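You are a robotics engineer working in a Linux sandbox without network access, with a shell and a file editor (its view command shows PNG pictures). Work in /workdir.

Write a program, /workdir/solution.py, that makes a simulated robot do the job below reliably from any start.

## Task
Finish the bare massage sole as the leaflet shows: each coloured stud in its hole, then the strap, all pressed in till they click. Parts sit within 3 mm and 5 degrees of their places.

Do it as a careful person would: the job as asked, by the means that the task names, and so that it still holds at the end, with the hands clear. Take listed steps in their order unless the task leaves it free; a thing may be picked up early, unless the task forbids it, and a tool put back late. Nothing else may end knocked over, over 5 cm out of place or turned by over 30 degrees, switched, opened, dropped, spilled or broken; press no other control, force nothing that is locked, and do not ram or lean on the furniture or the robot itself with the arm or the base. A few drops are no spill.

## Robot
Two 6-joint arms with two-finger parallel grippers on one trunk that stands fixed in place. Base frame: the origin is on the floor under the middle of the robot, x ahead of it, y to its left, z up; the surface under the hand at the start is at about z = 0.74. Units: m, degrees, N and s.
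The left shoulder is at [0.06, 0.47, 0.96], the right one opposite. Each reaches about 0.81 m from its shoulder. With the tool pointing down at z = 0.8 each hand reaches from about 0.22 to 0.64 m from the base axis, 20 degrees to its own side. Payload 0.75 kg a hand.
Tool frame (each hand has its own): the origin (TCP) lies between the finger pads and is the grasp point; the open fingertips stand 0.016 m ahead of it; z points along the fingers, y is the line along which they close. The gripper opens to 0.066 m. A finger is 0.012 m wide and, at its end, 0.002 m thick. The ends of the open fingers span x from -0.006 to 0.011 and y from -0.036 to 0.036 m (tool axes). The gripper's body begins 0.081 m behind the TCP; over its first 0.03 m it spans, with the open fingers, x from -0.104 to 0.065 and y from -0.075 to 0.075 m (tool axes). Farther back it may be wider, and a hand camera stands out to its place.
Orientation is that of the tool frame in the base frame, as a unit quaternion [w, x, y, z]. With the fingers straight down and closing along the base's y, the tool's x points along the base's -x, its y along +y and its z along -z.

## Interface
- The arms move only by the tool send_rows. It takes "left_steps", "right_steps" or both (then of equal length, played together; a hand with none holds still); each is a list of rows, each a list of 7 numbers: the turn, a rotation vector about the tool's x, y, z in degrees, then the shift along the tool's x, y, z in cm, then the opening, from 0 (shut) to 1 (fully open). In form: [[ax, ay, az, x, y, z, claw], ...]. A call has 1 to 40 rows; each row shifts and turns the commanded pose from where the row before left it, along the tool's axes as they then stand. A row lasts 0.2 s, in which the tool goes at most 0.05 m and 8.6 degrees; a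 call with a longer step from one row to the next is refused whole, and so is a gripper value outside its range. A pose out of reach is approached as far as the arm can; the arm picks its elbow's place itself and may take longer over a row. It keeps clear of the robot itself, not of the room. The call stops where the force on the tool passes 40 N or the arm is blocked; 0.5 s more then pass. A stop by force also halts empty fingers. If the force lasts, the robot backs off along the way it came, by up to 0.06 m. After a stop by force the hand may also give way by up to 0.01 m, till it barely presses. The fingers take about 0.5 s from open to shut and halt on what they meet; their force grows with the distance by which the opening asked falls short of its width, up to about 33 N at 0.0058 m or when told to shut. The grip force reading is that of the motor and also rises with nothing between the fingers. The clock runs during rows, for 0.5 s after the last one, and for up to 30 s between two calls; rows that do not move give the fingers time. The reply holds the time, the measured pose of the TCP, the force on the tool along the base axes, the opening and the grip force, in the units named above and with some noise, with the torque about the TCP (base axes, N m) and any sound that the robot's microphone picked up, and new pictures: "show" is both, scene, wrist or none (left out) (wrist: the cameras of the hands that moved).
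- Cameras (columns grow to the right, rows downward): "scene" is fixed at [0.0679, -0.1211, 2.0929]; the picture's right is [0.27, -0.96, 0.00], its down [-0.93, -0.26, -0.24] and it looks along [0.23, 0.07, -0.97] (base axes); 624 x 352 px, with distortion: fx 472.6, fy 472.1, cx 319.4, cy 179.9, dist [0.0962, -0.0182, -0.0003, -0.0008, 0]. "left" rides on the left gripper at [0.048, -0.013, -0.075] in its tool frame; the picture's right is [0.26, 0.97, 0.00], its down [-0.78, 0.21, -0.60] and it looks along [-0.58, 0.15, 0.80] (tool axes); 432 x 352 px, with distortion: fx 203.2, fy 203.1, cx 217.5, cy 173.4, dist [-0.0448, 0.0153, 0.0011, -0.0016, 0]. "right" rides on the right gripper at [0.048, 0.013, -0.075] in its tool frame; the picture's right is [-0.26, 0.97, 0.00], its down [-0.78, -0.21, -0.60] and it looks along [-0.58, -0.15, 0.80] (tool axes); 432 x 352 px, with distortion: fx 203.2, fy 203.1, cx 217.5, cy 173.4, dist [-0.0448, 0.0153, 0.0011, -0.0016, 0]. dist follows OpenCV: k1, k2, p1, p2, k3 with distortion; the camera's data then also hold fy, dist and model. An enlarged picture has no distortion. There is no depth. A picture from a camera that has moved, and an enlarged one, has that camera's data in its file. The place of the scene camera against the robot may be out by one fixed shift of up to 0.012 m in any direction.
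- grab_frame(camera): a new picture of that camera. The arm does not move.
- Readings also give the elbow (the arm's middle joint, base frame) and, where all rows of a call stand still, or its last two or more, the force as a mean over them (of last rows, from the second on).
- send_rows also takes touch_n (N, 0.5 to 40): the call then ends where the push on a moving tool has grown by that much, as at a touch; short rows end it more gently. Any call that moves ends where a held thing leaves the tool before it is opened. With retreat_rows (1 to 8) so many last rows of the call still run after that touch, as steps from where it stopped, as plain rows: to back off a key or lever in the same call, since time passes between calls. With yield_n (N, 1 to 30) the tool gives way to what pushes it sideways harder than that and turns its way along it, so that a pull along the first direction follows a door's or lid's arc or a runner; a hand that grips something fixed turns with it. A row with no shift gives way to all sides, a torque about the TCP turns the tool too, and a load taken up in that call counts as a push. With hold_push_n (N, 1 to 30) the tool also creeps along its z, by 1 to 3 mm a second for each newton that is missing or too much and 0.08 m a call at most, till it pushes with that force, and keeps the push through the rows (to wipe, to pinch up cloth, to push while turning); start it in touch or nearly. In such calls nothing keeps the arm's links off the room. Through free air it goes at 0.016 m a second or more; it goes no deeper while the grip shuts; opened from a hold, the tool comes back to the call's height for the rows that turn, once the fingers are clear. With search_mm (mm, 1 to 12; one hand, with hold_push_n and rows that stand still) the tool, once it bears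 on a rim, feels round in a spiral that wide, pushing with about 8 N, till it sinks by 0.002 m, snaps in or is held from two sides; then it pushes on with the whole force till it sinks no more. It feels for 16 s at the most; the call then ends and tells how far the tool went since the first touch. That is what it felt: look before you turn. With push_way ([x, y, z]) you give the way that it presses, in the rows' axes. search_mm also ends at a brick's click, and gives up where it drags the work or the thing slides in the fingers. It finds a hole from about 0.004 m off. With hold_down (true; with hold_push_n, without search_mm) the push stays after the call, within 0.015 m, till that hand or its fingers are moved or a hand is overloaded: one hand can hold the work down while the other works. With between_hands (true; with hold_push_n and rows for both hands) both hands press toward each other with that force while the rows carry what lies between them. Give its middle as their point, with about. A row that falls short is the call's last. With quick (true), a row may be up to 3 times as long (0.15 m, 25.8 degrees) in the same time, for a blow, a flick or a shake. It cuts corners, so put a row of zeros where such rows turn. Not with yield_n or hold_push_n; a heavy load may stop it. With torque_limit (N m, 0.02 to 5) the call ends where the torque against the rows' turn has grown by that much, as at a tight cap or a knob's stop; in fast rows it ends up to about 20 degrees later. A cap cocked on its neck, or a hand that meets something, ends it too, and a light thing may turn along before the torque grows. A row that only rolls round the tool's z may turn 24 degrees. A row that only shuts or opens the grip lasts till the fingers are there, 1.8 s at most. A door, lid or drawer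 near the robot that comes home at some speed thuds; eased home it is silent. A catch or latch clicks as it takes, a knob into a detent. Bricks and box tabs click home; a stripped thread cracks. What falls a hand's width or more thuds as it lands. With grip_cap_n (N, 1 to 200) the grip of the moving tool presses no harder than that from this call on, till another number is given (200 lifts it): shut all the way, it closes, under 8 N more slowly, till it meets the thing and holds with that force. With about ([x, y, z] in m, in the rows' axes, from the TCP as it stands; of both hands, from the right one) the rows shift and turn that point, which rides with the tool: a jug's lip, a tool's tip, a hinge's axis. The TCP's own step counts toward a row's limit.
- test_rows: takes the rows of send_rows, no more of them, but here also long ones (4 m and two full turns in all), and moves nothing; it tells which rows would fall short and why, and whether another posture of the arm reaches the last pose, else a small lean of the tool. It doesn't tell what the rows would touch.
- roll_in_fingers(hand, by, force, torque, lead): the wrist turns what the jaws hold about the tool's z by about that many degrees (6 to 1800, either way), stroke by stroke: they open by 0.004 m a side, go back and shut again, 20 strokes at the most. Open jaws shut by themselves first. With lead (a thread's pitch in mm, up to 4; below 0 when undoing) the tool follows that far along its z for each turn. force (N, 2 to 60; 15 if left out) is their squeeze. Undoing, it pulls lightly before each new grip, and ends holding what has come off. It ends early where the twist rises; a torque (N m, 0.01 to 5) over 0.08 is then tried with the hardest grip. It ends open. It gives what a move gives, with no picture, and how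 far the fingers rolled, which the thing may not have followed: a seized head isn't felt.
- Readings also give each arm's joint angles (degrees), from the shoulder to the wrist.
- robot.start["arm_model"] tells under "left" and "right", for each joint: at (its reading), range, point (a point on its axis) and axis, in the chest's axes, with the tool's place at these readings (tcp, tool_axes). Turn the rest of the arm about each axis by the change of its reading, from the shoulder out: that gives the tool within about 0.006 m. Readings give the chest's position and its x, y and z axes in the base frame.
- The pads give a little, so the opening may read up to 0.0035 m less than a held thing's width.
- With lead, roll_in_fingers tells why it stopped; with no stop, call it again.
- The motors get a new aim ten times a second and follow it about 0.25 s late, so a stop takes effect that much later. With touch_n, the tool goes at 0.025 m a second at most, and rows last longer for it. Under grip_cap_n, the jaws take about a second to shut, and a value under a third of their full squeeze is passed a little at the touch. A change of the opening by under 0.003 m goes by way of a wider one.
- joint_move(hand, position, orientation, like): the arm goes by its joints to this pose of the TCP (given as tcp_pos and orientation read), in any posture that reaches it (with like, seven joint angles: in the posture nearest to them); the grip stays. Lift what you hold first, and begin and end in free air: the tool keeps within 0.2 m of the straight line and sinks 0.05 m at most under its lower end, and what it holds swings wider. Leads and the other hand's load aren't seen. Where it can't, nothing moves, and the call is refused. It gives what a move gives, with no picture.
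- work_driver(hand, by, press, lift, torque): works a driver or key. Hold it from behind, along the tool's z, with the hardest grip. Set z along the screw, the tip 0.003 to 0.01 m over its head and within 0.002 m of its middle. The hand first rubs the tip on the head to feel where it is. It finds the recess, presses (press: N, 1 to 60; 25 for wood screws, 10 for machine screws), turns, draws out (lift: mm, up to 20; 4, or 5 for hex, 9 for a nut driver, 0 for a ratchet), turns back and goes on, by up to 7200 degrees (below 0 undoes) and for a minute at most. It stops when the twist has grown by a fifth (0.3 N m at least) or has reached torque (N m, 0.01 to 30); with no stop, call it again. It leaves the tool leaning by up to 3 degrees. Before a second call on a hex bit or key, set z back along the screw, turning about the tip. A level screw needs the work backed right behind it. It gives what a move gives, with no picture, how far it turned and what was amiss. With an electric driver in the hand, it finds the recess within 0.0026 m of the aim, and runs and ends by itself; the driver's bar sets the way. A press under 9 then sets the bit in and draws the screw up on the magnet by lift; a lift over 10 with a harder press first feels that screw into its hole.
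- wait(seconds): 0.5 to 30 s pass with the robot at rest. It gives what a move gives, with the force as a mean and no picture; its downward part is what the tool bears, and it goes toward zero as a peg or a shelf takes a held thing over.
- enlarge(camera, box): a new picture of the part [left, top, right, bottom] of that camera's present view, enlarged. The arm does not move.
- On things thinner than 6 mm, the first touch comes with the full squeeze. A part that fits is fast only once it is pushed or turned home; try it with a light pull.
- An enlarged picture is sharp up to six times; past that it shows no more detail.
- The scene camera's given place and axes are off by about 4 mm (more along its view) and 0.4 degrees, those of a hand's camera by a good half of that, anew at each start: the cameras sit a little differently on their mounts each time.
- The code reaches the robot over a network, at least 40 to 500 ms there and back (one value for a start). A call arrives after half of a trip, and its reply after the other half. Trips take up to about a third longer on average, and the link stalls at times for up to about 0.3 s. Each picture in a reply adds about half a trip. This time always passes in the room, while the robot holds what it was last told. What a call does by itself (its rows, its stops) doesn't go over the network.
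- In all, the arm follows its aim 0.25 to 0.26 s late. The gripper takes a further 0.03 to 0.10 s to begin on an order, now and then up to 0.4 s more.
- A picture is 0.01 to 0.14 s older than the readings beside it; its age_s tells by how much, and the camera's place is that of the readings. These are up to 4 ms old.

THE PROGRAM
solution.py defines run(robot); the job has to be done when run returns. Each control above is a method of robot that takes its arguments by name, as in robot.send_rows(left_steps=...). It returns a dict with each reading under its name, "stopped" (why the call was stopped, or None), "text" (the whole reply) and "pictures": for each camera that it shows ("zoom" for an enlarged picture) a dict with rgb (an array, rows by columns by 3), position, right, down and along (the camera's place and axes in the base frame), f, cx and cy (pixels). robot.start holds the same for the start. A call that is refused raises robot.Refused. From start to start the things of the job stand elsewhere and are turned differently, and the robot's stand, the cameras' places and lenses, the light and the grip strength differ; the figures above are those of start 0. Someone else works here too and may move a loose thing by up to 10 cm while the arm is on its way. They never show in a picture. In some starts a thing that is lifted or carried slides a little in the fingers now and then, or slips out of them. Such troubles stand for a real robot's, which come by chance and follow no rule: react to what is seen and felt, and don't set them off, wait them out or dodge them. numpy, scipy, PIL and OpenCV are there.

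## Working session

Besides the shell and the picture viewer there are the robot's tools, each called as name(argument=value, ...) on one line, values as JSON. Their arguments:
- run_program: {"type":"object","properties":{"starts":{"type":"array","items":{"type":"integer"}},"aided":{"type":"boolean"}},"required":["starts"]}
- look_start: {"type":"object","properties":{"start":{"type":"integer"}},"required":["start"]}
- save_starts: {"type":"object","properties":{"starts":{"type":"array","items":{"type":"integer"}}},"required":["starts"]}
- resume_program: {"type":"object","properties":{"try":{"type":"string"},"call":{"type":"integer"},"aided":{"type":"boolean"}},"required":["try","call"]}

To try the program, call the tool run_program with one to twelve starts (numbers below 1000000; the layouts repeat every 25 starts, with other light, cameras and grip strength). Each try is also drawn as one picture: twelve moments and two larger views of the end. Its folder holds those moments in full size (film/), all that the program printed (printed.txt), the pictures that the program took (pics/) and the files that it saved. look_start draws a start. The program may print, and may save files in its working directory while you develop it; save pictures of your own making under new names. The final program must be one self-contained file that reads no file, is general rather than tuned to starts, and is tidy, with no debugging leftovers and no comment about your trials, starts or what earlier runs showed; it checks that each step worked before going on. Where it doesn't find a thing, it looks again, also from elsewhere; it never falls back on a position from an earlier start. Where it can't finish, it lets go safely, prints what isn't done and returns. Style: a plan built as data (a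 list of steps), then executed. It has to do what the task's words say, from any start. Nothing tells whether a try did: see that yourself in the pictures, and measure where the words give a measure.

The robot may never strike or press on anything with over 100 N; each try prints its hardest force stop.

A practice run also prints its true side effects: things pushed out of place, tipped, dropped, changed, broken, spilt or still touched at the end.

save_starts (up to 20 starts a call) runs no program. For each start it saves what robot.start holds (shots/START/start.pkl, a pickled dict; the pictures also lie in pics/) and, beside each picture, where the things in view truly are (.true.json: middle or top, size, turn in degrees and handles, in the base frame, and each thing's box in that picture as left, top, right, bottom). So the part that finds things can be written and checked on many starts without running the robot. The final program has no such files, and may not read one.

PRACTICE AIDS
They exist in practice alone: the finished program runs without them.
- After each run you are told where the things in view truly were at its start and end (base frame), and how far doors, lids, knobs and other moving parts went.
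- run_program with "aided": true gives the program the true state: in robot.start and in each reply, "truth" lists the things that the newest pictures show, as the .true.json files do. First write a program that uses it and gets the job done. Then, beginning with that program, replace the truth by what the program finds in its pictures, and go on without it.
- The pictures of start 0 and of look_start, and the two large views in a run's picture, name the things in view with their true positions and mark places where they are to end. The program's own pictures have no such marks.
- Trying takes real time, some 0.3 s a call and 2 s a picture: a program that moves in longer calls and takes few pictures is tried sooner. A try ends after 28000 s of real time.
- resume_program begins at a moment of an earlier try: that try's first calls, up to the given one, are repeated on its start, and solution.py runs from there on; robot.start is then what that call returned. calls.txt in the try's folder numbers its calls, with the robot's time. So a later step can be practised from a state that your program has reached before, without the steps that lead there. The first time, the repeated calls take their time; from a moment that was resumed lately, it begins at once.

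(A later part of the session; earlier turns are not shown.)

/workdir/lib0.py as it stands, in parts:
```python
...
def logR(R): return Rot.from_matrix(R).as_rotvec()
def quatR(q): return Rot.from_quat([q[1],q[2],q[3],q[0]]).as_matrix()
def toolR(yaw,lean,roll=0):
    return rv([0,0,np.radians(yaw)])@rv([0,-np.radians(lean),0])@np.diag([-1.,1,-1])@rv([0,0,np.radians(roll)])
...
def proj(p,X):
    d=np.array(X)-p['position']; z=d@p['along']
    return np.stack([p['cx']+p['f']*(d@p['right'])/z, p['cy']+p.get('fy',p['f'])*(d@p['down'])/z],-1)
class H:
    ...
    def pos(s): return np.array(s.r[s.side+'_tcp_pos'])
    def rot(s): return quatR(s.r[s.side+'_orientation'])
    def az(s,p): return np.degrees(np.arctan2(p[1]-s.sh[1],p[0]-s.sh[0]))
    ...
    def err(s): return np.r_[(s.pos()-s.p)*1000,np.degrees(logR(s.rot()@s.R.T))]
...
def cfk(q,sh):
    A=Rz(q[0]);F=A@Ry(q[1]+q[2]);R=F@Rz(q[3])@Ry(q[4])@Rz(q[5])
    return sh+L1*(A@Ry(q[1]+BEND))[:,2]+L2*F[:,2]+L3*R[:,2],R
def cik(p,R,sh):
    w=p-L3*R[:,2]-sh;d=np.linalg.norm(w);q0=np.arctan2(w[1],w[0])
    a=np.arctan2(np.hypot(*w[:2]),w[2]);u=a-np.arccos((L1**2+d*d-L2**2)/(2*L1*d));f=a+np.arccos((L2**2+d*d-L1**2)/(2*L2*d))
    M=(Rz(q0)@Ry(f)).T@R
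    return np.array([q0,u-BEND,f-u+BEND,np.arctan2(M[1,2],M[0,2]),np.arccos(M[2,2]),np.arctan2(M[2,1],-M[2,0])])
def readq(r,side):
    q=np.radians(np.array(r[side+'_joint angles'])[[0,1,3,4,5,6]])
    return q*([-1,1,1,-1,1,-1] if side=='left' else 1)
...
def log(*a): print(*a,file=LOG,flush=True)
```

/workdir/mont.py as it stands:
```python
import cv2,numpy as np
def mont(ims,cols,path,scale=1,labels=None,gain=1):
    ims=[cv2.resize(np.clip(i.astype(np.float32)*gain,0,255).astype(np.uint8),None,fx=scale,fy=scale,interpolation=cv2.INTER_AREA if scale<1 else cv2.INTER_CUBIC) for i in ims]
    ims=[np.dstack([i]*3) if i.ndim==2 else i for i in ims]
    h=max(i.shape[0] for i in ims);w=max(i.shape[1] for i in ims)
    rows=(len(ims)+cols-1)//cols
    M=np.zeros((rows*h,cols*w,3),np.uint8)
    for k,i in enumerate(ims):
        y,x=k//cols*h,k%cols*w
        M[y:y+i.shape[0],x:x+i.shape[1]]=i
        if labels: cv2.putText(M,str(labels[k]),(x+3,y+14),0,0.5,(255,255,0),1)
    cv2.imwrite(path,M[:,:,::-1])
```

```bash
cd /workdir; cat > a2.py <<'E'
from lib0 import *
from mont import mont
ims=[]
for st in (24,5):
    s,o=pickle.load(open(f'runs/008_start{st}/e2.pkl','rb'))
    for k,(sd,r) in enumerate(o['cal']):
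        if r['stopped']: print(st,k,r['time_s'],r[sd+'_tcp_pos'],r[sd+'_joint angles'],r[sd+'_ft_force'],o['cal'][k-1][1][sd+'_joint angles'])
    for k,(q,r) in enumerate(o['fr']):
        if r['stopped']: print('fr',k)
    for r,z in o['geo']:
        if r['stopped']: print('geo',r['right_joint angles'],r['right_ft_force'])
        p=z['pictures']['zoom'];im=cv2.resize((np.clip(p['rgb']/255*1.6,0,1)**.6*255).astype('u1'),None,fx=1.5,fy=1.5);R=quatR(r['right_orientation']);t=np.array(r['right_tcp_pos'])
        ax=0 if abs(R[2,0])<.5 else 1
        for a in range(-10,11,2):
            for b in range(-20,3,2):
                u=proj(p,t+R[:,ax]*a/100+R[:,2]*b/100)*1.5;cv2.circle(im,tuple(int(x) for x in u),2 if a and b%10 else 3,(255,0,0) if a>0 else (0,255,0),-1)
        ims.append(im)
mont(ims[:2]+ims[3:5],2,'v/a.png')
E
python3 a2.py
```

```text
24 18 383.6 [0.3821, -0.1942, 0.8119] [66.0, 47.7, 0.0, 96.7, -66.4, 84.4, 93.7] [-1.1, 6.6, 3.8] [53.9, 41.1, 0.0, 74.9, -66.3, 103.8, -66.3]
5 27 368.7 [0.5666, -0.2428, 0.9593] [43.7, 68.2, 0.0, 31.6, -84.3, 110.8, -63.7] [-4.7, -5.5, 0.0] [47.7, 23.6, 0.0, 120.5, -89.3, 95.5, 73.0]
```

View /workdir/v/a.png

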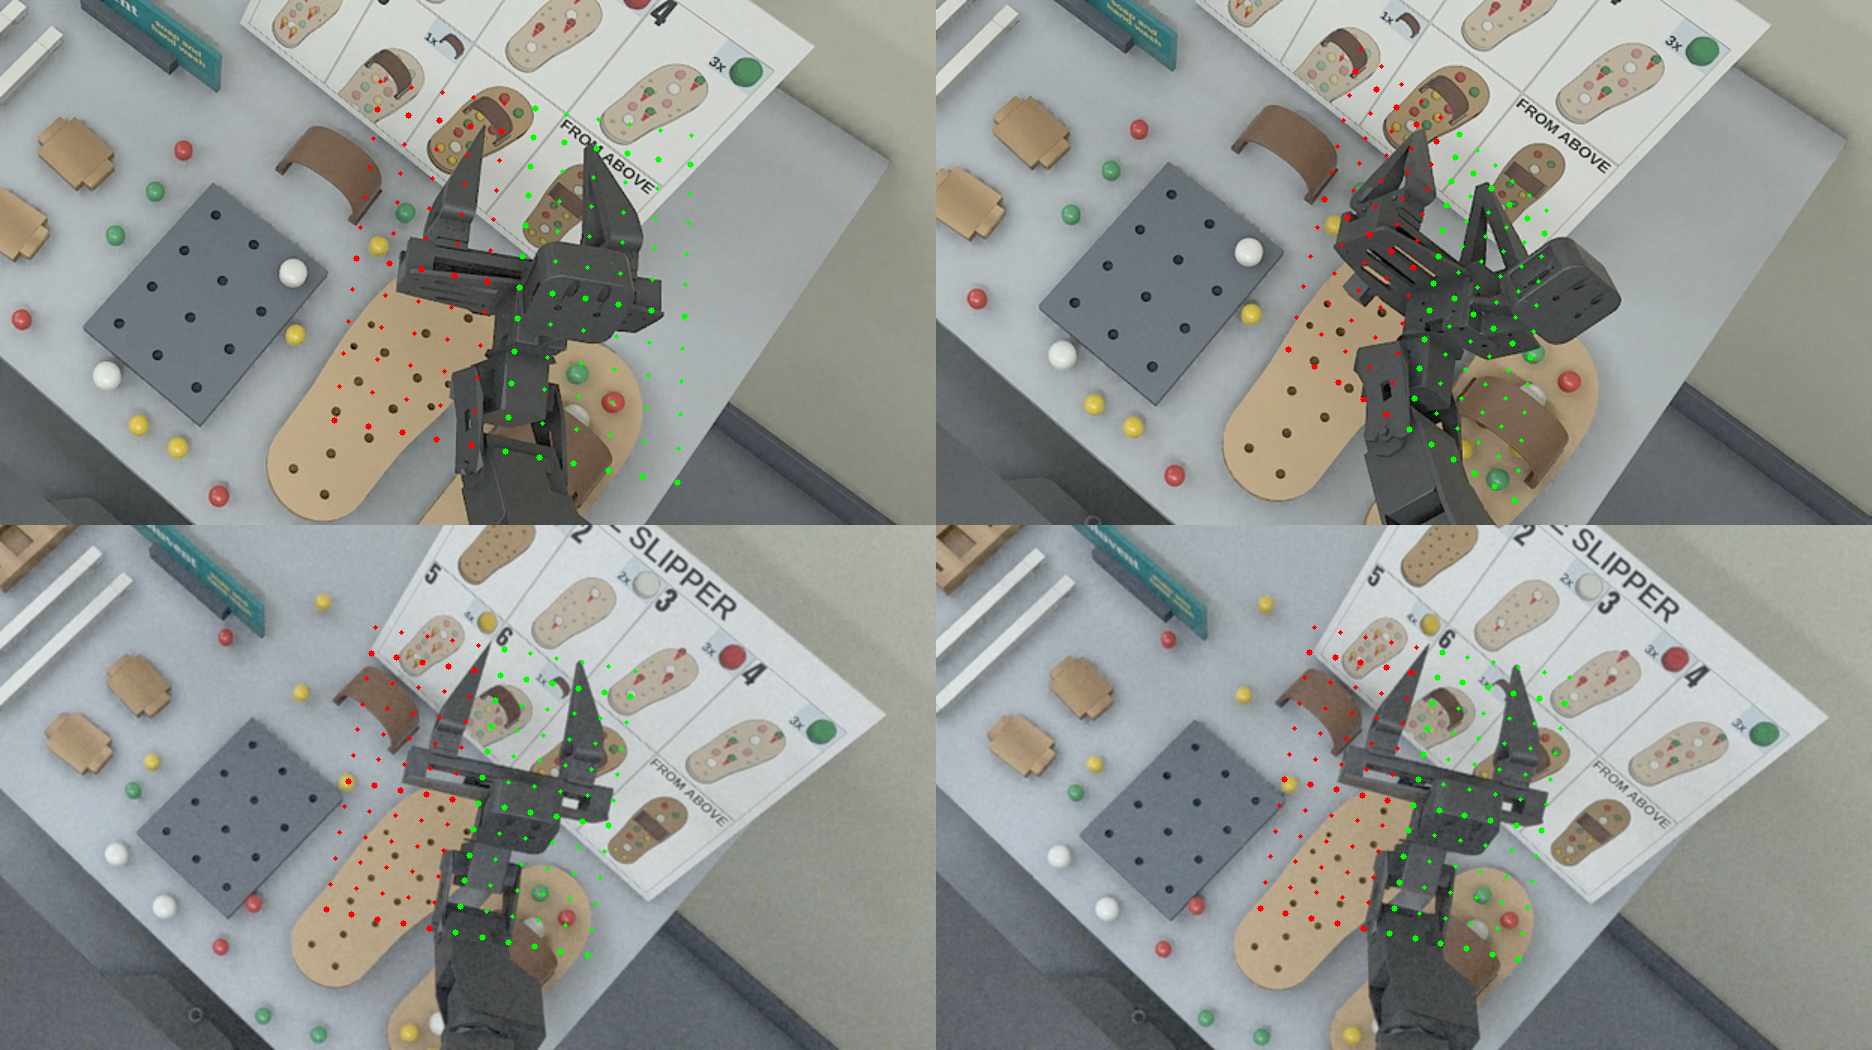

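```bash
cd /workdir; cat > a2.py <<'E'
from lib0 import *
for st in (24,5):
    s,o=pickle.load(open(f'runs/008_start{st}/e2.pkl','rb'))
    for r,z in o['geo']:
        print([l for l in r['text'].split('\n') if not l.startswith(('left','chest','right_ft','right_mom','right_elb','right_w','right_g'))])
    for k in (0,60,120):
        q,r=o['fr'][k];print(np.degrees(q),np.degrees(readq(r,'right')))
E
python3 a2.py; head -14 runs/008_start5/calls.txt
```

```text
['time_s: 10.2', 'right_tcp_pos: [0.5394, -0.1314, 1.0862]', 'right_orientation: [0.69, -0.166, 0.676, 0.196]', 'right_mean force: [-12.18, -8.72, 1.48]', 'right_joint angles: [38.1, 14.4, 0.0, 106.8, -164.8, 33.8, 169.0]', "right joints allow a turn about the tool's z of: [0.0, -340.0]"]
['time_s: 14.7', 'right_tcp_pos: [0.5262, -0.1291, 1.0404]', 'right_orientation: [0.549, 0.081, 0.772, 0.309]', 'right_joint angles: [42.6, 14.4, 0.0, 106.6, -132.8, 26.0, 175.3]', 'right hand out of reach, approached as far as the arm can: row 1 (row 1: joint 6 at its end (1 is at the shoulder); short by 0.014 m and 6.0 degrees)', "right joints allow a turn about the tool's z of: [0.0, -350.0]"]
['time_s: 22.7', 'right_tcp_pos: [0.5234, -0.1277, 1.0627]', 'right_orientation: [0.624, -0.481, 0.593, -0.169]', 'right_mean force: [-9.09, -6.12, 0.9]', 'right_joint angles: [42.9, 12.5, 0.0, 106.3, -133.4, 26.3, 85.5]', "right joints allow a turn about the tool's z of: [90.0, -260.0]"]
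[ 41.99  14.97 101.67   0.    63.36  -0.  ] [ 48.9  18.8 104.1 -47.9  87.6  22.3]
[40.06 42.54 59.72  0.   67.74 -0.  ] [ 42.1  41.8  67.3 -52.1  80.9  11.2]
[43.23 52.98 46.43 -0.   45.59  0.  ] [ 41.3  50.7  60.  -56.7  54.7  10.6]
['time_s: 9.9', 'right_tcp_pos: [0.5484, -0.1188, 1.0812]', 'right_orientation: [0.732, -0.181, 0.62, 0.216]', 'right_mean force: [-12.01, -8.31, 2.22]', 'right_joint angles: [37.2, 20.2, 0.0, 104.9, -173.8, 44.8, 175.0]', "right joints allow a turn about the tool's z of: [0.0, -350.0]"]
['time_s: 12.1', 'right_tcp_pos: [0.5464, -0.1155, 1.0789]', 'right_orientation: [0.725, -0.163, 0.63, 0.225]', 'right_joint angles: [38.2, 20.3, 0.0, 104.8, -170.9, 44.2, 175.2]', 'right hand out of reach, approached as far as the arm can: row 1 (row 1: joint 6 at its end (1 is at the shoulder); short by 0.012 m and 5.0 degrees)', "right joints allow a turn about the tool's z of: [0.0, -350.0]"]
['time_s: 18.9', 'right_tcp_pos: [0.544, -0.1134, 1.0732]', 'right_orientation: [0.67, -0.565, 0.327, -0.353]', 'right_mean force: [-8.95, -5.92, -3.03]', 'right_joint angles: [38.4, 20.6, 0.0, 105.3, -171.1, 44.8, 84.9]', "right joints allow a turn about the tool's z of: [90.0, -260.0]"]
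[ 41.99  14.97 101.67   0.    63.36  -0.  ] [ 45.9  28.2 101.  -71.7 105.4  40.8]
[40.06 42.54 59.72  0.   67.74 -0.  ] [ 38.   46.6  60.8 -84.3  94.2  19.7]
[43.23 52.98 46.43 -0.   45.59  0.  ] [ 34.2  54.9  51.1 -91.7  66.4  16.2]
1 3.6 s send_rows
2 7.6 s send_rows
3 9.9 s send_rows
4 10.3 s enlarge
5 11.3 s send_rows
6 12.1 s send_rows
7 12.4 s enlarge
8 16.6 s send_rows
9 18.9 s send_rows
10 19.2 s enlarge
11 22.9 s send_rows
12 25.2 s send_rows
13 26.0 s send_rows
14 27.3 s send_rows
```

```bash
cd /workdir; cat >> lib0.py <<'E'
def goq(s,q,claw=None,hold=0,**kw):
    q0=cik(s.p,s.R,s.sh);n=1
    if claw is not None:s.claw=claw
    while True:
        P=[(s.p,s.R)]+[cfk(q0+(q-q0)*(i+1)/n,s.sh) for i in range(n)]
        rows=np.array([[*np.degrees(logR(a[1].T@b[1])),*(a[1].T@(b[0]-a[0])*100),s.claw] for a,b in zip(P,P[1:])])
        if np.linalg.norm(rows[:,:3],axis=1).max()<8 and np.linalg.norm(rows[:,3:6],axis=1).max()<3.5:break
        n+=1
    s.r=s.robot.send_rows(**{s.side+'_steps':rows.tolist()+[[0]*6+[s.claw]]*hold},**kw);s.p,s.R=P[-1]
    x=[l for l in s.r['text'].split('\n') if not l.startswith(('left_','right_','chest','time_s','left joints','right joints'))]
    if x: log('TEXT',x)
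    return s.r
H.goq=goq
H.gop=lambda s,p,R,**kw: goq(s,cik(np.array(p,float),R,s.sh),**kw)
E
cat > e3.py <<'E'
def run(robot):
    L,R=H(robot,'left'),H(robot,'right')
    out={'geo':[],'fr':[],'fing':[]}
    L.gop((.38,.05,.95),toolR(L.az((.38,.05)),40))
    for yaw,claw in ((-62,1),(28,1),(118,1),(28,0),(118,0)):
        r=R.gop((.5,-.17,.87),toolR(yaw,0),claw=claw,hold=3,show='both')
        p=r['pictures']['left'] if 'left' in r['pictures'] else robot.grab_frame(camera='left')['pictures']['left']
        u,v=proj(p,R.pos()-.085*R.rot()[:,2])
        z=robot.enlarge(camera='left',box=[max(0,int(u-100)),max(0,int(v-82)),min(432,int(u+100)),min(352,int(v+82))])
        out['geo'].append((r,z))
    L.gop((.45,.6,1.0),toolR(20,0))
    for claw in (0,.3,.6,1):
        r=R.gop((.45,-.13,.85),toolR(40,0),claw=claw,hold=4,show='wrist')
        out['fing'].append((r,robot.enlarge(camera='right',box=[126,70,306,217])))
    rng=np.random.default_rng(0)
    for c,lean in (((.36,-.2,.9),0),((.5,-.1,.88),10),((.56,0,.88),35)):
        c=np.array(c);R.gop(c,toolR(R.az(c),lean));q0=cik(R.p,R.R,R.sh);q=q0.copy()
        for k in range(60):
            ph=2*np.pi*k/np.array([22,30,26,20,24,18])
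            q=q0+np.radians([.5,1.4,1.8,.6,.6,.6])*np.sin(ph)
            r=R.goq(q);r.pop('truth');out['fr'].append((q,r))
        for k in range(20):
            q=q0+np.radians(3)*rng.uniform(-1,1,6)
            r=R.goq(q);r.pop('truth');out['fr'].append((q,r))
    pickle.dump((robot.start,out),open('e3.pkl','wb'))
E
cat lib0.py e3.py > solution.py
```

```text
(no output)
```

run_program(starts=[24,5], aided=true)

```text
start 24: the program ran to its end; ended at 342 s after 268 calls; force stops 0; side effects: none; picture: runs/009_start24/film.png
truly, at the start (base frame, m): bare massage sole middle [0.442, -0.144, 0.752], turned -90.0 degrees; red stud middle [0.275, -0.092, 0.752], turned -53.0 degrees; green stud middle [0.397, 0.135, 0.752], turned 167.0 degrees; white stud middle [0.292, 0.052, 0.752], turned 136.0 degrees; yellow stud middle [0.284, -0.038, 0.752], turned -175.0 degrees; red stud middle [0.281, 0.146, 0.752], turned 33.0 degrees; green stud middle [0.455, 0.135, 0.752], turned 23.0 degrees; yellow stud middle [0.277, 0.001, 0.752], turned 76.0 degrees; red stud middle [0.505, 0.142, 0.752], turned -177.0 degrees; green stud middle [0.59, -0.059, 0.752], turned 103.0 degrees; white stud middle [0.474, -0.016, 0.756], turned -90.0 degrees; yellow stud middle [0.547, -0.06, 0.752], turned -80.0 degrees; yellow stud middle [0.43, -0.054, 0.752], turned -41.0 degrees; slipper strap middle [0.572, 0.017, 0.772], turned -87.0 degrees; shelf support middle [0.342, 0.223, 0.746], turned 95.0 degrees; shelf support middle [0.438, 0.223, 0.746], turned 86.0 degrees
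truly, at the end (base frame, m): bare massage sole middle [0.442, -0.144, 0.752], turned -90.0 degrees; red stud middle [0.275, -0.092, 0.752], turned -53.0 degrees; green stud middle [0.397, 0.135, 0.752], turned 167.0 degrees; white stud middle [0.292, 0.052, 0.752], turned 136.0 degrees; yellow stud middle [0.284, -0.038, 0.752], turned -175.0 degrees; red stud middle [0.281, 0.146, 0.752], turned 33.0 degrees; green stud middle [0.455, 0.135, 0.752], turned 23.0 degrees; yellow stud middle [0.277, 0.001, 0.752], turned 76.0 degrees; red stud middle [0.505, 0.142, 0.752], turned -177.0 degrees; green stud middle [0.59, -0.059, 0.752], turned 103.0 degrees; white stud middle [0.474, -0.016, 0.756], turned -90.0 degrees; yellow stud middle [0.547, -0.06, 0.752], turned -80.0 degrees; yellow stud middle [0.43, -0.054, 0.752], turned -41.0 degrees; slipper strap middle [0.572, 0.017, 0.772], turned -87.0 degrees; massage slipper leaflet middle [0.738, -0.022, 0.873], turned -93.0 degrees; display base middle [0.495, 0.565, 0.751], turned -90.0 degrees

start 5: the program ran to its end; ended at 268 s after 268 calls; force stops 0; side effects: none; picture: runs/009_start5/film.png
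truly, at the start (base frame, m): bare massage sole middle [0.46, -0.145, 0.752], turned -90.0 degrees; red stud middle [0.342, -0.051, 0.752], turned 131.0 degrees; green stud middle [0.261, -0.141, 0.752], turned 167.0 degrees; white stud middle [0.279, 0.097, 0.752], turned 71.0 degrees; yellow stud middle [0.513, -0.031, 0.752], turned 144.0 degrees; red stud middle [0.284, -0.057, 0.752], turned 11.0 degrees; green stud middle [0.344, 0.136, 0.752], turned 85.0 degrees; yellow stud middle [0.655, 0.136, 0.752], turned 165.0 degrees; red stud middle [0.547, 0.188, 0.752], turned -9.0 degrees; green stud middle [0.287, -0.197, 0.752], turned 54.0 degrees; white stud middle [0.274, 0.017, 0.752], turned -178.0 degrees; yellow stud middle [0.556, 0.078, 0.752], turned 130.0 degrees; yellow stud middle [0.382, 0.143, 0.752], turned 3.0 degrees; slipper strap middle [0.596, 0.0, 0.772], turned -91.0 degrees; shelf support middle [0.342, 0.223, 0.746], turned 95.0 degrees; shelf support middle [0.438, 0.223, 0.746], turned 86.0 degrees
truly, at the end (base frame, m): bare massage sole middle [0.46, -0.145, 0.752], turned -90.0 degrees; red stud middle [0.342, -0.051, 0.752], turned 131.0 degrees; green stud middle [0.261, -0.141, 0.752], turned 167.0 degrees; white stud middle [0.279, 0.097, 0.752], turned 71.0 degrees; yellow stud middle [0.513, -0.031, 0.752], turned 144.0 degrees; red stud middle [0.284, -0.057, 0.752], turned 11.0 degrees; green stud middle [0.344, 0.136, 0.752], turned 85.0 degrees; yellow stud middle [0.655, 0.136, 0.752], turned 165.0 degrees; red stud middle [0.547, 0.188, 0.752], turned -9.0 degrees; green stud middle [0.287, -0.197, 0.752], turned 54.0 degrees; white stud middle [0.274, 0.017, 0.752], turned -178.0 degrees; yellow stud middle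 [0.556, 0.078, 0.752], turned 130.0 degrees; yellow stud middle [0.382, 0.143, 0.752], turned 3.0 degrees; slipper strap middle [0.596, 0.0, 0.772], turned -91.0 degrees; massage slipper leaflet middle [0.742, -0.154, 0.873], turned -92.0 degrees; display base middle [0.495, 0.565, 0.751], turned -90.0 degrees
```

```bash
cd /workdir; cat runs/009*/log.txt; cat > a3.py <<'E'
from lib0 import *
from mont import mont
import glob,json
ims=[]
s,o=pickle.load(open(f'runs/009_start24/e3.pkl','rb'))
for r,z in o['geo']:
    p=z['pictures']['zoom'];im=cv2.resize((np.clip(p['rgb']/255*1.6,0,1)**.6*255).astype('u1'),None,fx=1.4,fy=1.4);R=quatR(r['right_orientation']);t=np.array(r['right_tcp_pos'])
    ax=0 if abs(R[:,0]@p['along'])<.5 else 1
    for a in range(-10,11,2):
        for b in range(-20,3,2):
            u=proj(p,t+R[:,ax]*a/100+R[:,2]*b/100)*1.4;cv2.circle(im,tuple(int(x) for x in u),1 if a and b%10 else 2,(255,0,0) if a>0 else (0,255,0),-1)
    ims.append(im[::-1,::-1])
for r,z in o['fing']:
    ims.append(cv2.resize((np.clip(z['pictures']['zoom']['rgb']/255*1.6,0,1)**.6*255).astype('u1'),None,fx=1.4,fy=1.4))
mont(ims,3,'v/a.png')
T={}
for f in glob.glob('shots/0/pics/*true.json')+glob.glob('shots/25/pics/*true.json'):
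    for t in json.load(open(f))['things']:T[t['name']]=t
T={}
for r,z in o['geo']+o['fing']:
    for t in r['truth']+z['truth']:T[t['name']]=t
for sd,r in pickle.load(open(f'runs/008_start24/e2.pkl','rb'))[1]['cal']:
    for t in r['truth']:T[t['name']]=t
for t in T.values():
    if 'stud' not in t['name']:print(list(t.values()))
try: import matplotlib;print('mpl')
except Exception as e: print(e)
E
python3 a3.py
```

```text
['bare massage sole', [0.43, -0.15, 0.752], [0.113, 0.275, 0.024], -87.0, 0, [0.74, 0.764]]
['slipper strap', [0.572, 0.017, 0.772], [0.095, 0.044, 0.065], -87.0, 0, [0.74, 0.805]]
['finished massage slipper', [0.46, -0.284, 0.78], [0.113, 0.275, 0.081], -92.0, 0, [0.74, 0.821]]
['shelf support', [0.438, 0.223, 0.746], [0.012, 0.052, 0.077], 86.0, 90, [0.74, 0.752]]
['massage slipper leaflet', [0.738, -0.022, 0.873], [0.42, 0.193, 0.265], -93.0, 0, [0.74, 1.005]]
['display base', [0.495, 0.565, 0.751], [0.29, 0.164, 0.022], -90.0, 0, [0.74, 0.762]]
['bottle shelf', [0.335, 0.565, 0.749], [0.284, 0.052, 0.018], -89.0, 0, [0.74, 0.758]]
['header board', [0.58, 0.27, 0.779], [0.22, 0.006, 0.07], -90.0, 0, [0.744, 0.814]]
No module named 'matplotlib'
```

View /workdir/v/a.png

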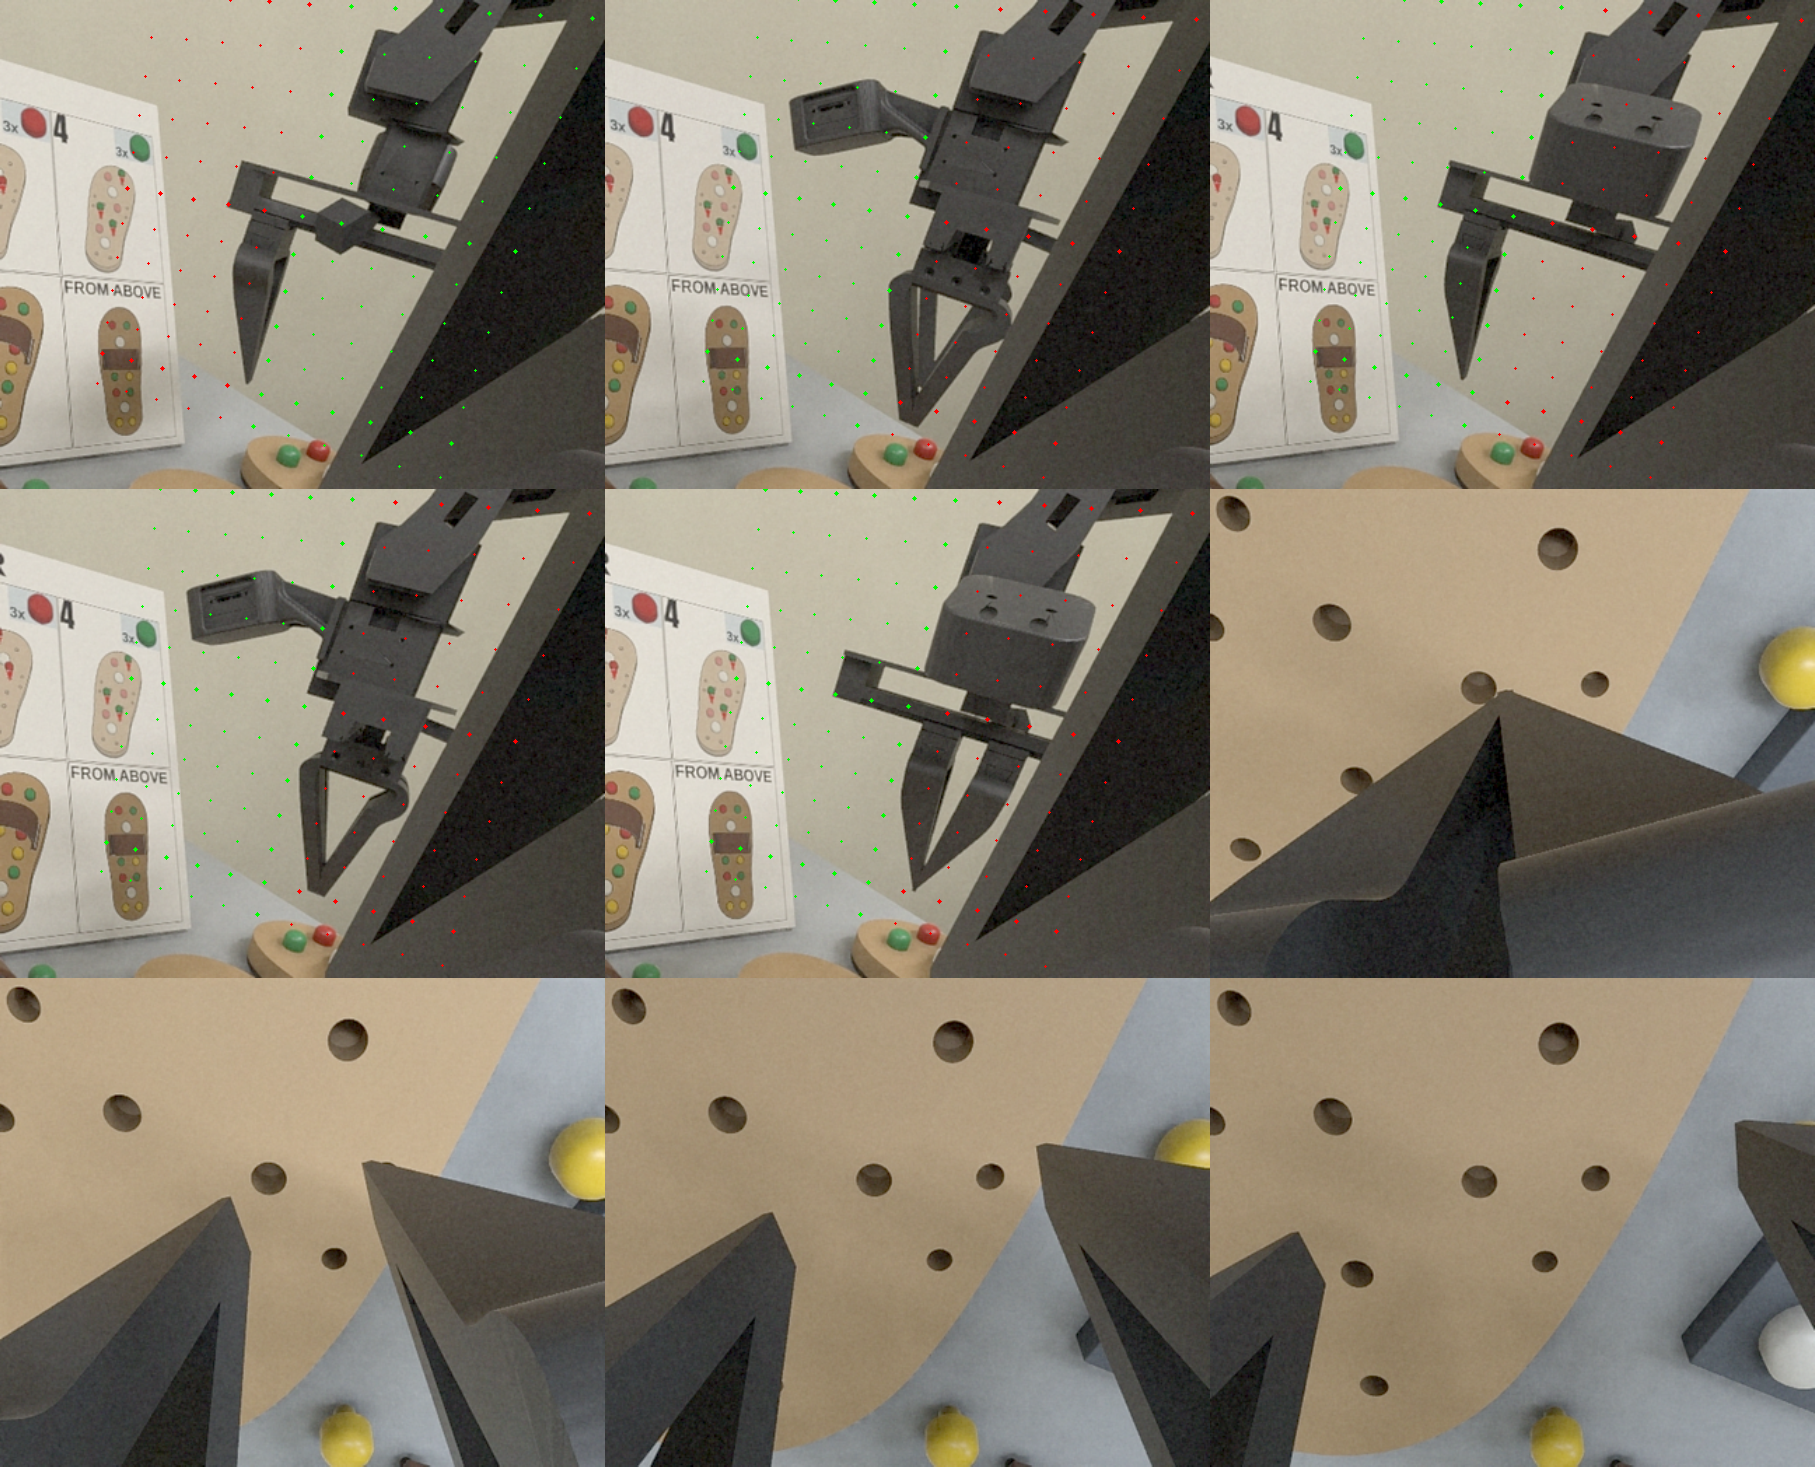

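```bash
cd /workdir; cat > a4.py <<'E'
from lib0 import *
im=np.full((1000,1800,3),255,'u1')
for row,st in enumerate((24,5)):
    s,o=pickle.load(open(f'runs/009_start{st}/e3.pkl','rb'))
    C=np.degrees([q for q,r in o['fr']]);M=np.degrees([readq(r,'right') for q,r in o['fr']])
    d=np.array([cfk(readq(r,'right'),np.array([.06,-.47,.96]))[0]-r['right_tcp_pos'] for q,r in o['fr']])*1000;print('fk',d.mean(0),d.std(0))
    E=M-C;dM=np.diff(M,axis=0,prepend=M[:1])
    for b in range(3):
      for nm,sl in (('slow',slice(b*80+1,b*80+60)),('big ',slice(b*80+60,b*80+80))):
        f=lambda sg,fn:np.array([fn(E[sl,j][sg*dM[sl,j]>(.05 if nm=='slow' else .5)]) for j in range(6)])
        print(st,b,nm,'+',f(1,np.mean),'-',f(-1,np.mean),'sd',(f(1,np.std)+f(-1,np.std))/2)
    for j in range(6):
        for b,col in enumerate(((255,0,0),(0,150,0),(0,0,255))):
            c=C[b*80:b*80+60,j];m=M[b*80:b*80+60,j];k=120/np.ptp(c)*2
            pts=np.c_[150+300*j+(c-c[0])*k,250+500*row-(m-c[0])*k].astype('i4')
            cv2.polylines(im,[pts],False,col)
        cv2.line(im,(300*j,400+500*row),(300*j+300,100+500*row),(0,0,0))
cv2.imwrite('v/a.png',cv2.resize(im,None,fx=.7,fy=.7,interpolation=cv2.INTER_AREA))
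E
python3 a4.py
```

```text
fk [ 0.16  0.21 -0.35] [0.26 0.27 0.36]
24 0 slow + [-0.09 -0.53 -0.46 -0.1   0.18 -0.02] - [ 0.06  1.21  0.23 -0.18  0.31  0.07] sd [0.11 0.36 0.17 0.06 0.17 0.2 ]
24 0 big  + [-0.18 -0.33 -0.8  -0.42  0.03 -0.15] - [0.18 1.73 0.29 0.06 0.49 0.23] sd [0.17 0.16 0.25 0.14 0.15 0.19]
24 1 slow + [-0.16 -0.11 -0.71 -0.06  0.41 -0.22] - [ 0.06  1.98 -0.23 -0.08  0.38 -0.02] sd [0.05 0.45 0.32 0.1  0.21 0.18]
24 1 big  + [-0.06 -0.14 -0.81 -0.35 -0.18 -0.28] - [ 0.19  2.23  0.15 -0.03  0.76  0.31] sd [0.14 0.12 0.52 0.09 0.38 0.14]
24 2 slow + [-0.12  0.48 -1.24 -0.06  0.84 -0.11] - [ 0.05  2.35 -0.92 -0.24  0.72 -0.08] sd [0.08 0.56 0.39 0.18 0.28 0.21]
24 2 big  + [-0.11  0.12 -1.05 -0.47  0.51 -0.28] - [ 0.08  2.74 -0.8   0.15  0.91 -0.01] sd [0.12 0.31 0.46 0.22 0.41 0.27]
fk [ 0.19  0.17 -0.34] [0.26 0.26 0.38]
5 0 slow + [-0.12 -0.66 -0.44  0.23 -0.02 -0.34] - [ 0.11  1.19  0.19  0.16  0.26 -0.08] sd [0.09 0.2  0.13 0.11 0.12 0.18]
5 0 big  + [-0.09 -0.72 -0.62 -0.11 -0.07 -0.31] - [0.29 1.28 0.33 0.31 0.51 0.16] sd [0.14 0.14 0.26 0.13 0.15 0.13]
5 1 slow + [-0.14 -0.18 -0.55  0.18  0.25 -0.16] - [ 0.16  1.61 -0.27  0.14  0.31  0.01] sd [0.08 0.41 0.24 0.1  0.23 0.14]
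5 1 big  + [-0.27 -0.2  -0.59 -0.09  0.04 -0.41] - [0.14 2.16 0.24 0.35 0.35 0.06] sd [0.12 0.21 0.48 0.15 0.28 0.22]
5 2 slow + [-0.12  0.6  -0.8   0.24  0.73 -0.24] - [ 0.13  1.65 -0.78  0.18  0.59 -0.2 ] sd [0.05 0.81 0.28 0.21 0.24 0.2 ]
5 2 big  + [-0.16 -0.15 -1.68 -0.09  0.44 -0.43] - [ 0.13  2.64 -0.47  0.41  1.14 -0.07] sd [0.11 0.19 0.51 0.13 0.27 0.21]
```

View /workdir/v/a.png

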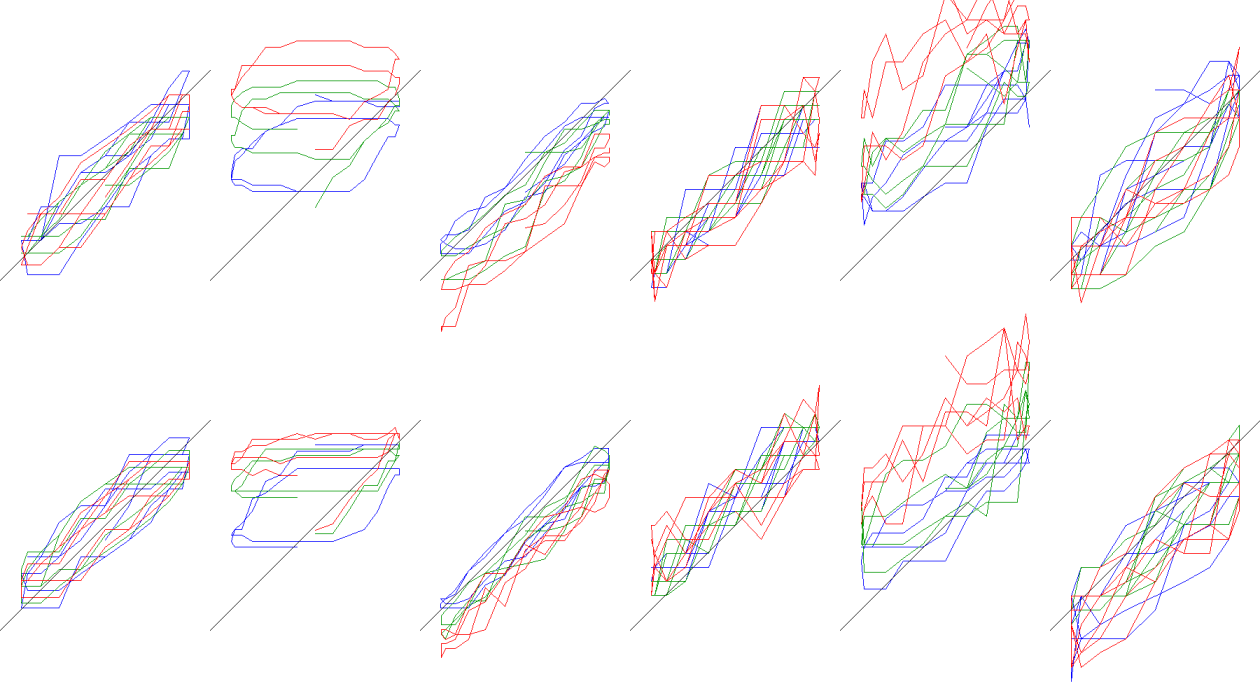

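```bash
cd /workdir; cat >> lib0.py <<'E'
def jac(q,sh):
    p,R=cfk(q,sh);J=np.zeros((6,6))
    for j in range(6):
        d=np.zeros(6);d[j]=1e-6;p2,R2=cfk(q+d,sh);J[:,j]=np.r_[p2-p,logR(R2@R.T)]/1e-6
    return J
E
cat > a4.py <<'E'
from lib0 import *
sh=np.array([.06,-.47,.96])
s,o=pickle.load(open(f'runs/009_start24/e3.pkl','rb'))
for k in list(range(160,222,2))+list(range(222,232)):
    q,r=o['fr'][k];m=readq(r,'right');tau=jac(m,sh).T@np.r_[r['right_ft_force'],r['right_moment']]
    print(k,np.degrees(q[1:3]),np.degrees(m-q),tau,(r['right_tcp_pos']-cfk(q,sh)[0])*1000)
E
python3 a4.py
```

```text
160 [52.98 46.43] [-0.13  0.42 -1.13 -0.1   1.41 -0.1 ] [-0.38  2.16  6.07  0.04  4.99  0.1 ] [ 1.  -1.6  1.2]
162 [53.55 47.26] [ 0.    0.25 -1.46 -0.35  0.81  0.11] [-0.07 -1.85 -0.27 -0.09  0.41 -0.06] [3.09 0.69 6.63]
164 [54.02 47.91] [ 0.02 -0.12 -0.91 -0.57  0.49  0.31] [ 0.06 -3.78 -3.    0.03 -1.22 -0.01] [2.69 0.37 7.54]
166 [54.31 48.21] [-0.02 -0.01 -1.01  0.03  0.51 -0.12] [-0.4  -3.77 -3.1  -0.17 -1.25 -0.05] [2.28 1.43 7.05]
168 [54.37 48.11] [ 0.09  0.23 -0.81 -0.25  0.69  0.19] [ 0.28 -0.97  0.94  0.12  1.2   0.01] [0.75 0.64 2.71]
170 [54.19 47.62] [ 0.13  0.51 -1.02 -0.    1.11 -0.09] [0.5  3.11 6.75 0.15 4.86 0.04] [-0.74  0.67 -0.23]
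172 [53.8  46.86] [ 0.21  0.9  -0.46 -0.15  1.01  0.02] [0.49 3.2  5.59 0.23 3.97 0.06] [-3.96 -0.06 -9.5 ]
174 [53.27 46.  ] [ 0.15  1.53 -0.4  -0.33  0.61  0.09] [-0.61  1.27  0.33 -0.09 -0.01 -0.  ] [ -2.95  -0.84 -16.11]
176 [52.69 45.23] [-0.03  2.11 -0.43 -0.13  0.83 -0.11] [ 0.64  3.04  2.17  0.08  0.8  -0.05] [ -2.71  -2.9  -23.7 ]
178 [52.16 44.74] [-0.07  2.64 -0.44 -0.05  0.41 -0.2 ] [ 0.27  0.12 -4.08 -0.05 -3.68 -0.08] [ -1.04  -3.04 -28.38]
180 [51.77 44.64] [-0.16  3.03 -0.64 -0.3   0.73 -0.49] [-0.47  5.07  2.71 -0.13  0.5  -0.03] [ -0.79  -4.05 -32.3 ]
182 [51.59 44.95] [-0.23  2.81 -0.95  0.05  0.41 -0.39] [ 0.01  1.31 -2.34 -0.07 -2.72 -0.07] [  0.81  -2.79 -27.26]
184 [51.65 45.59] [-0.1   2.55 -1.49 -0.47  0.71  0.18] [-1.3   1.97 -1.08 -0.22 -1.96  0.02] [  1.57  -2.15 -21.66]
186 [51.94 46.43] [-0.18  2.16 -1.63 -0.37  0.61 -0.01] [-0.26 -2.06 -5.02 -0.13 -3.82 -0.05] [  3.38  -1.63 -14.47]
188 [52.41 47.26] [-0.22  1.59 -1.86  0.15  0.99 -0.49] [-0.09  0.59  0.41 -0.07 -0.   -0.02] [ 2.85 -0.9  -7.7 ]
190 [52.98 47.91] [-0.11  1.02 -1.21 -0.2   0.81 -0.18] [-0.47  2.04  3.47 -0.06  2.23 -0.  ] [ 1.86 -1.29 -4.11]
192 [53.55 48.21] [ 0.03  0.35 -1.51  0.05  0.79 -0.21] [ 0.25 -3.75 -3.04  0.03 -1.15  0.02] [1.82 1.91 4.81]
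194 [54.02 48.11] [-0.09  0.28 -1.31  0.17  0.81 -0.31] [ 1.24 -3.29 -2.11  0.21 -0.54 -0.03] [1.91 0.98 5.34]
196 [54.31 47.62] [ 0.15  0.59 -1.42 -0.13  1.31 -0.3 ] [ 0.03  2.73  6.82  0.01  5.08 -0.  ] [-0.5   1.05  1.22]
198 [54.37 46.86] [ 0.07  0.53 -0.66 -0.05  0.91 -0.39] [ 0.03  1.23  3.01 -0.11  2.48 -0.09] [-0.76 -0.42 -2.79]
200 [54.19 46.  ] [-0.07  0.91 -1.4  -0.3   1.33  0.01] [ 0.31 -0.24  0.92 -0.01  1.06 -0.07] [ 0.43 -0.9  -2.78]
202 [53.8  45.23] [-0.16  1.3  -0.73 -0.25  1.01  0.08] [ 0.62  2.74  3.6  -0.02  2.39 -0.12] [ -0.04  -3.64 -12.31]
204 [53.27 44.74] [-0.23  1.93 -1.34  0.03  0.93 -0.01] [-0.03 -0.88 -2.57 -0.07 -1.91 -0.03] [  1.24  -1.94 -14.42]
206 [52.69 44.64] [-0.2   2.51 -1.44  0.13  1.11 -0.09] [-0.23  1.24 -1.08 -0.05 -1.56 -0.  ] [  0.48  -2.41 -20.87]
208 [52.16 44.95] [-0.08  2.94 -1.75 -0.25  1.11  0.02] [-0.37  1.43 -1.95  0.03 -2.62  0.07] [  0.61  -1.93 -24.63]
210 [51.77 45.59] [-0.02  2.83 -1.09 -0.5   0.71  0.29] [-0.5   2.91  0.02 -0.05 -1.3   0.02] [ -0.25  -2.41 -27.09]
212 [51.59 46.43] [ 0.09  2.71 -0.93 -0.25  0.39  0.09] [-0.32 -1.08 -6.35 -0.04 -5.37  0.05] [ -1.3   -0.84 -26.03]
214 [51.65 47.26] [ 0.03  2.55 -0.76 -0.13  0.21 -0.2 ] [ 0.34 -1.24 -6.28 -0.01 -5.11 -0.01] [ -1.12  -1.29 -24.73]
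216 [51.94 47.91] [ 0.11  2.16 -1.11 -0.33  0.49 -0.09] [-0.29 -0.97 -4.3  -0.05 -3.57 -0.02] [ -0.64  -0.7  -18.42]
218 [52.41 48.21] [ 0.15  1.59 -1.31 -0.15  0.91 -0.19] [ 0.32 -1.75 -3.88  0.05 -2.68 -0.01] [ -1.09   0.59 -11.18]
220 [55.76 48.23] [ 0.17 -0.06 -1.23 -0.19  0.73 -0.02] [ 0.18 -1.13  0.85  0.06  1.15  0.01] [1.24 2.9  8.17]
222 [54.67 46.34] [ 0.01  1.33 -1.34 -0.24  0.44  0.38] [-0.08 -2.03 -4.31  0.09 -3.42  0.12] [ 1.53  0.29 -7.13]
223 [54.72 48.22] [ 0.22  1.18 -1.42  0.17  0.83 -0.25] [-0.79 -2.55 -4.38 -0.13 -2.86  0.02] [-1.71  2.19 -5.88]
224 [52.49 46.68] [ 0.2   3.21 -1.28  0.02  1.57  0.1 ] [-0.34  5.51  3.33  0.1   1.11  0.1 ] [ -5.39  -1.62 -31.69]
225 [55.09 44.26] [-0.09  0.61 -1.16 -0.42  0.98 -0.29] [ 0.42  3.18  6.04 -0.08  4.38 -0.12] [ 1.76 -1.52 -1.12]
226 [52.53 49.31] [-0.19  2.77 -1.51 -0.44  0.89  0.28] [-0.19 -0.55 -5.65 -0.03 -4.73 -0.01] [  1.03  -3.15 -23.55]
227 [52.84 48.61] [-0.21  2.46 -0.71  0.09  0.75 -0.11] [-0.66  1.74 -0.76 -0.03 -1.16  0.08] [ -1.37  -4.21 -25.23]
228 [50.54 45.78] [ 0.05  2.86 -0.58  0.26  0.85 -0.27] [-0.37  6.18  4.04  0.05  1.22  0.03] [ -3.69  -1.71 -31.58]
229 [53.5  44.16] [ 0.23  0.   -0.56 -0.7   0.71 -0.24] [ 0.11  1.81  5.55 -0.1   4.45 -0.07] [-1.28  0.98  2.71]
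230 [53.48 43.67] [-0.21  0.32 -1.17 -0.07  1.4  -0.16] [-0.07  2.56  6.23 -0.05  5.15 -0.02] [ 1.29 -2.15  1.4 ]
231 [54.86 49.41] [-0.22 -0.26 -0.71  0.5   0.58 -0.65] [ 0.25 -3.48 -2.98  0.15 -1.2   0.07] [ 2.33 -0.15  7.77]
```

```bash
cd /workdir; cat > e4.py <<'E'
def run(robot):
    L,R=H(robot,'left'),H(robot,'right')
    L.gop((.45,.6,1.0),toolR(20,0))
    def show(t,q):
        r=R.r;log(t,r['time_s'],np.degrees(readq(r,'right')-q),R.pos()*1000,R.err()[:3],r['right_ft_force'] if 'right_ft_force' in r else r['right_mean force'])
    for c,lean in (((.5,-.1,.88),10),((.56,0,.88),35),((.58,0,.80),35)):
        c=np.array(c);R.gop(c+(0,0,.04),toolR(R.az(c),lean));R.gop(c,toolR(R.az(c),lean));q=cik(R.p,R.R,R.sh);show('go',q)
        for k in range(6):
            R.r=robot.wait(seconds=.5);show('w',q)
        for k in range(5):
            R.goq(q);show('z',q)
        for k in range(3):
            R.goq(q,hold=10);show('Z',q)
    log(R.r['text'],R.r.keys())
    log(robot.test_rows(right_steps=[[0,0,0,0,0,-1,1]]))
E
cat lib0.py e4.py > solution.py
```

```text
(no output)
```

run_program(starts=[24])

```text
start 24: the program ran to its end; ended at 86 s after 50 calls; force stops 0; side effects: massage strap is still touched; picture: runs/010_start24/film.png
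truly, at the start (base frame, m): bare massage sole middle [0.442, -0.144, 0.752], turned -90.0 degrees; red stud middle [0.275, -0.092, 0.752], turned -53.0 degrees; green stud middle [0.397, 0.135, 0.752], turned 167.0 degrees; white stud middle [0.292, 0.052, 0.752], turned 136.0 degrees; yellow stud middle [0.284, -0.038, 0.752], turned -175.0 degrees; red stud middle [0.281, 0.146, 0.752], turned 33.0 degrees; green stud middle [0.455, 0.135, 0.752], turned 23.0 degrees; yellow stud middle [0.277, 0.001, 0.752], turned 76.0 degrees; red stud middle [0.505, 0.142, 0.752], turned -177.0 degrees; green stud middle [0.59, -0.059, 0.752], turned 103.0 degrees; white stud middle [0.474, -0.016, 0.756], turned -90.0 degrees; yellow stud middle [0.547, -0.06, 0.752], turned -80.0 degrees; yellow stud middle [0.43, -0.054, 0.752], turned -41.0 degrees; slipper strap middle [0.572, 0.017, 0.772], turned -87.0 degrees; shelf support middle [0.342, 0.223, 0.746], turned 95.0 degrees; shelf support middle [0.438, 0.223, 0.746], turned 86.0 degrees
truly, at the end (base frame, m): bare massage sole middle [0.442, -0.144, 0.752], turned -90.0 degrees; red stud middle [0.275, -0.092, 0.752], turned -53.0 degrees; green stud middle [0.397, 0.135, 0.752], turned 167.0 degrees; white stud middle [0.292, 0.052, 0.752], turned 136.0 degrees; yellow stud middle [0.284, -0.038, 0.752], turned -175.0 degrees; red stud middle [0.281, 0.146, 0.752], turned 33.0 degrees; green stud middle [0.455, 0.135, 0.752], turned 23.0 degrees; yellow stud middle [0.277, 0.001, 0.752], turned 76.0 degrees; red stud middle [0.505, 0.142, 0.752], turned -177.0 degrees; green stud middle [0.59, -0.059, 0.752], turned 103.0 degrees; white stud middle [0.474, -0.016, 0.756], turned -90.0 degrees; yellow stud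 middle [0.43, -0.054, 0.752], turned -41.0 degrees; slipper strap middle [0.575, 0.02, 0.772], turned -88.0 degrees; massage slipper leaflet middle [0.738, -0.022, 0.873], turned -93.0 degrees; display base middle [0.495, 0.565, 0.751], turned -90.0 degrees; header board middle [0.58, 0.27, 0.779], turned -90.0 degrees
```

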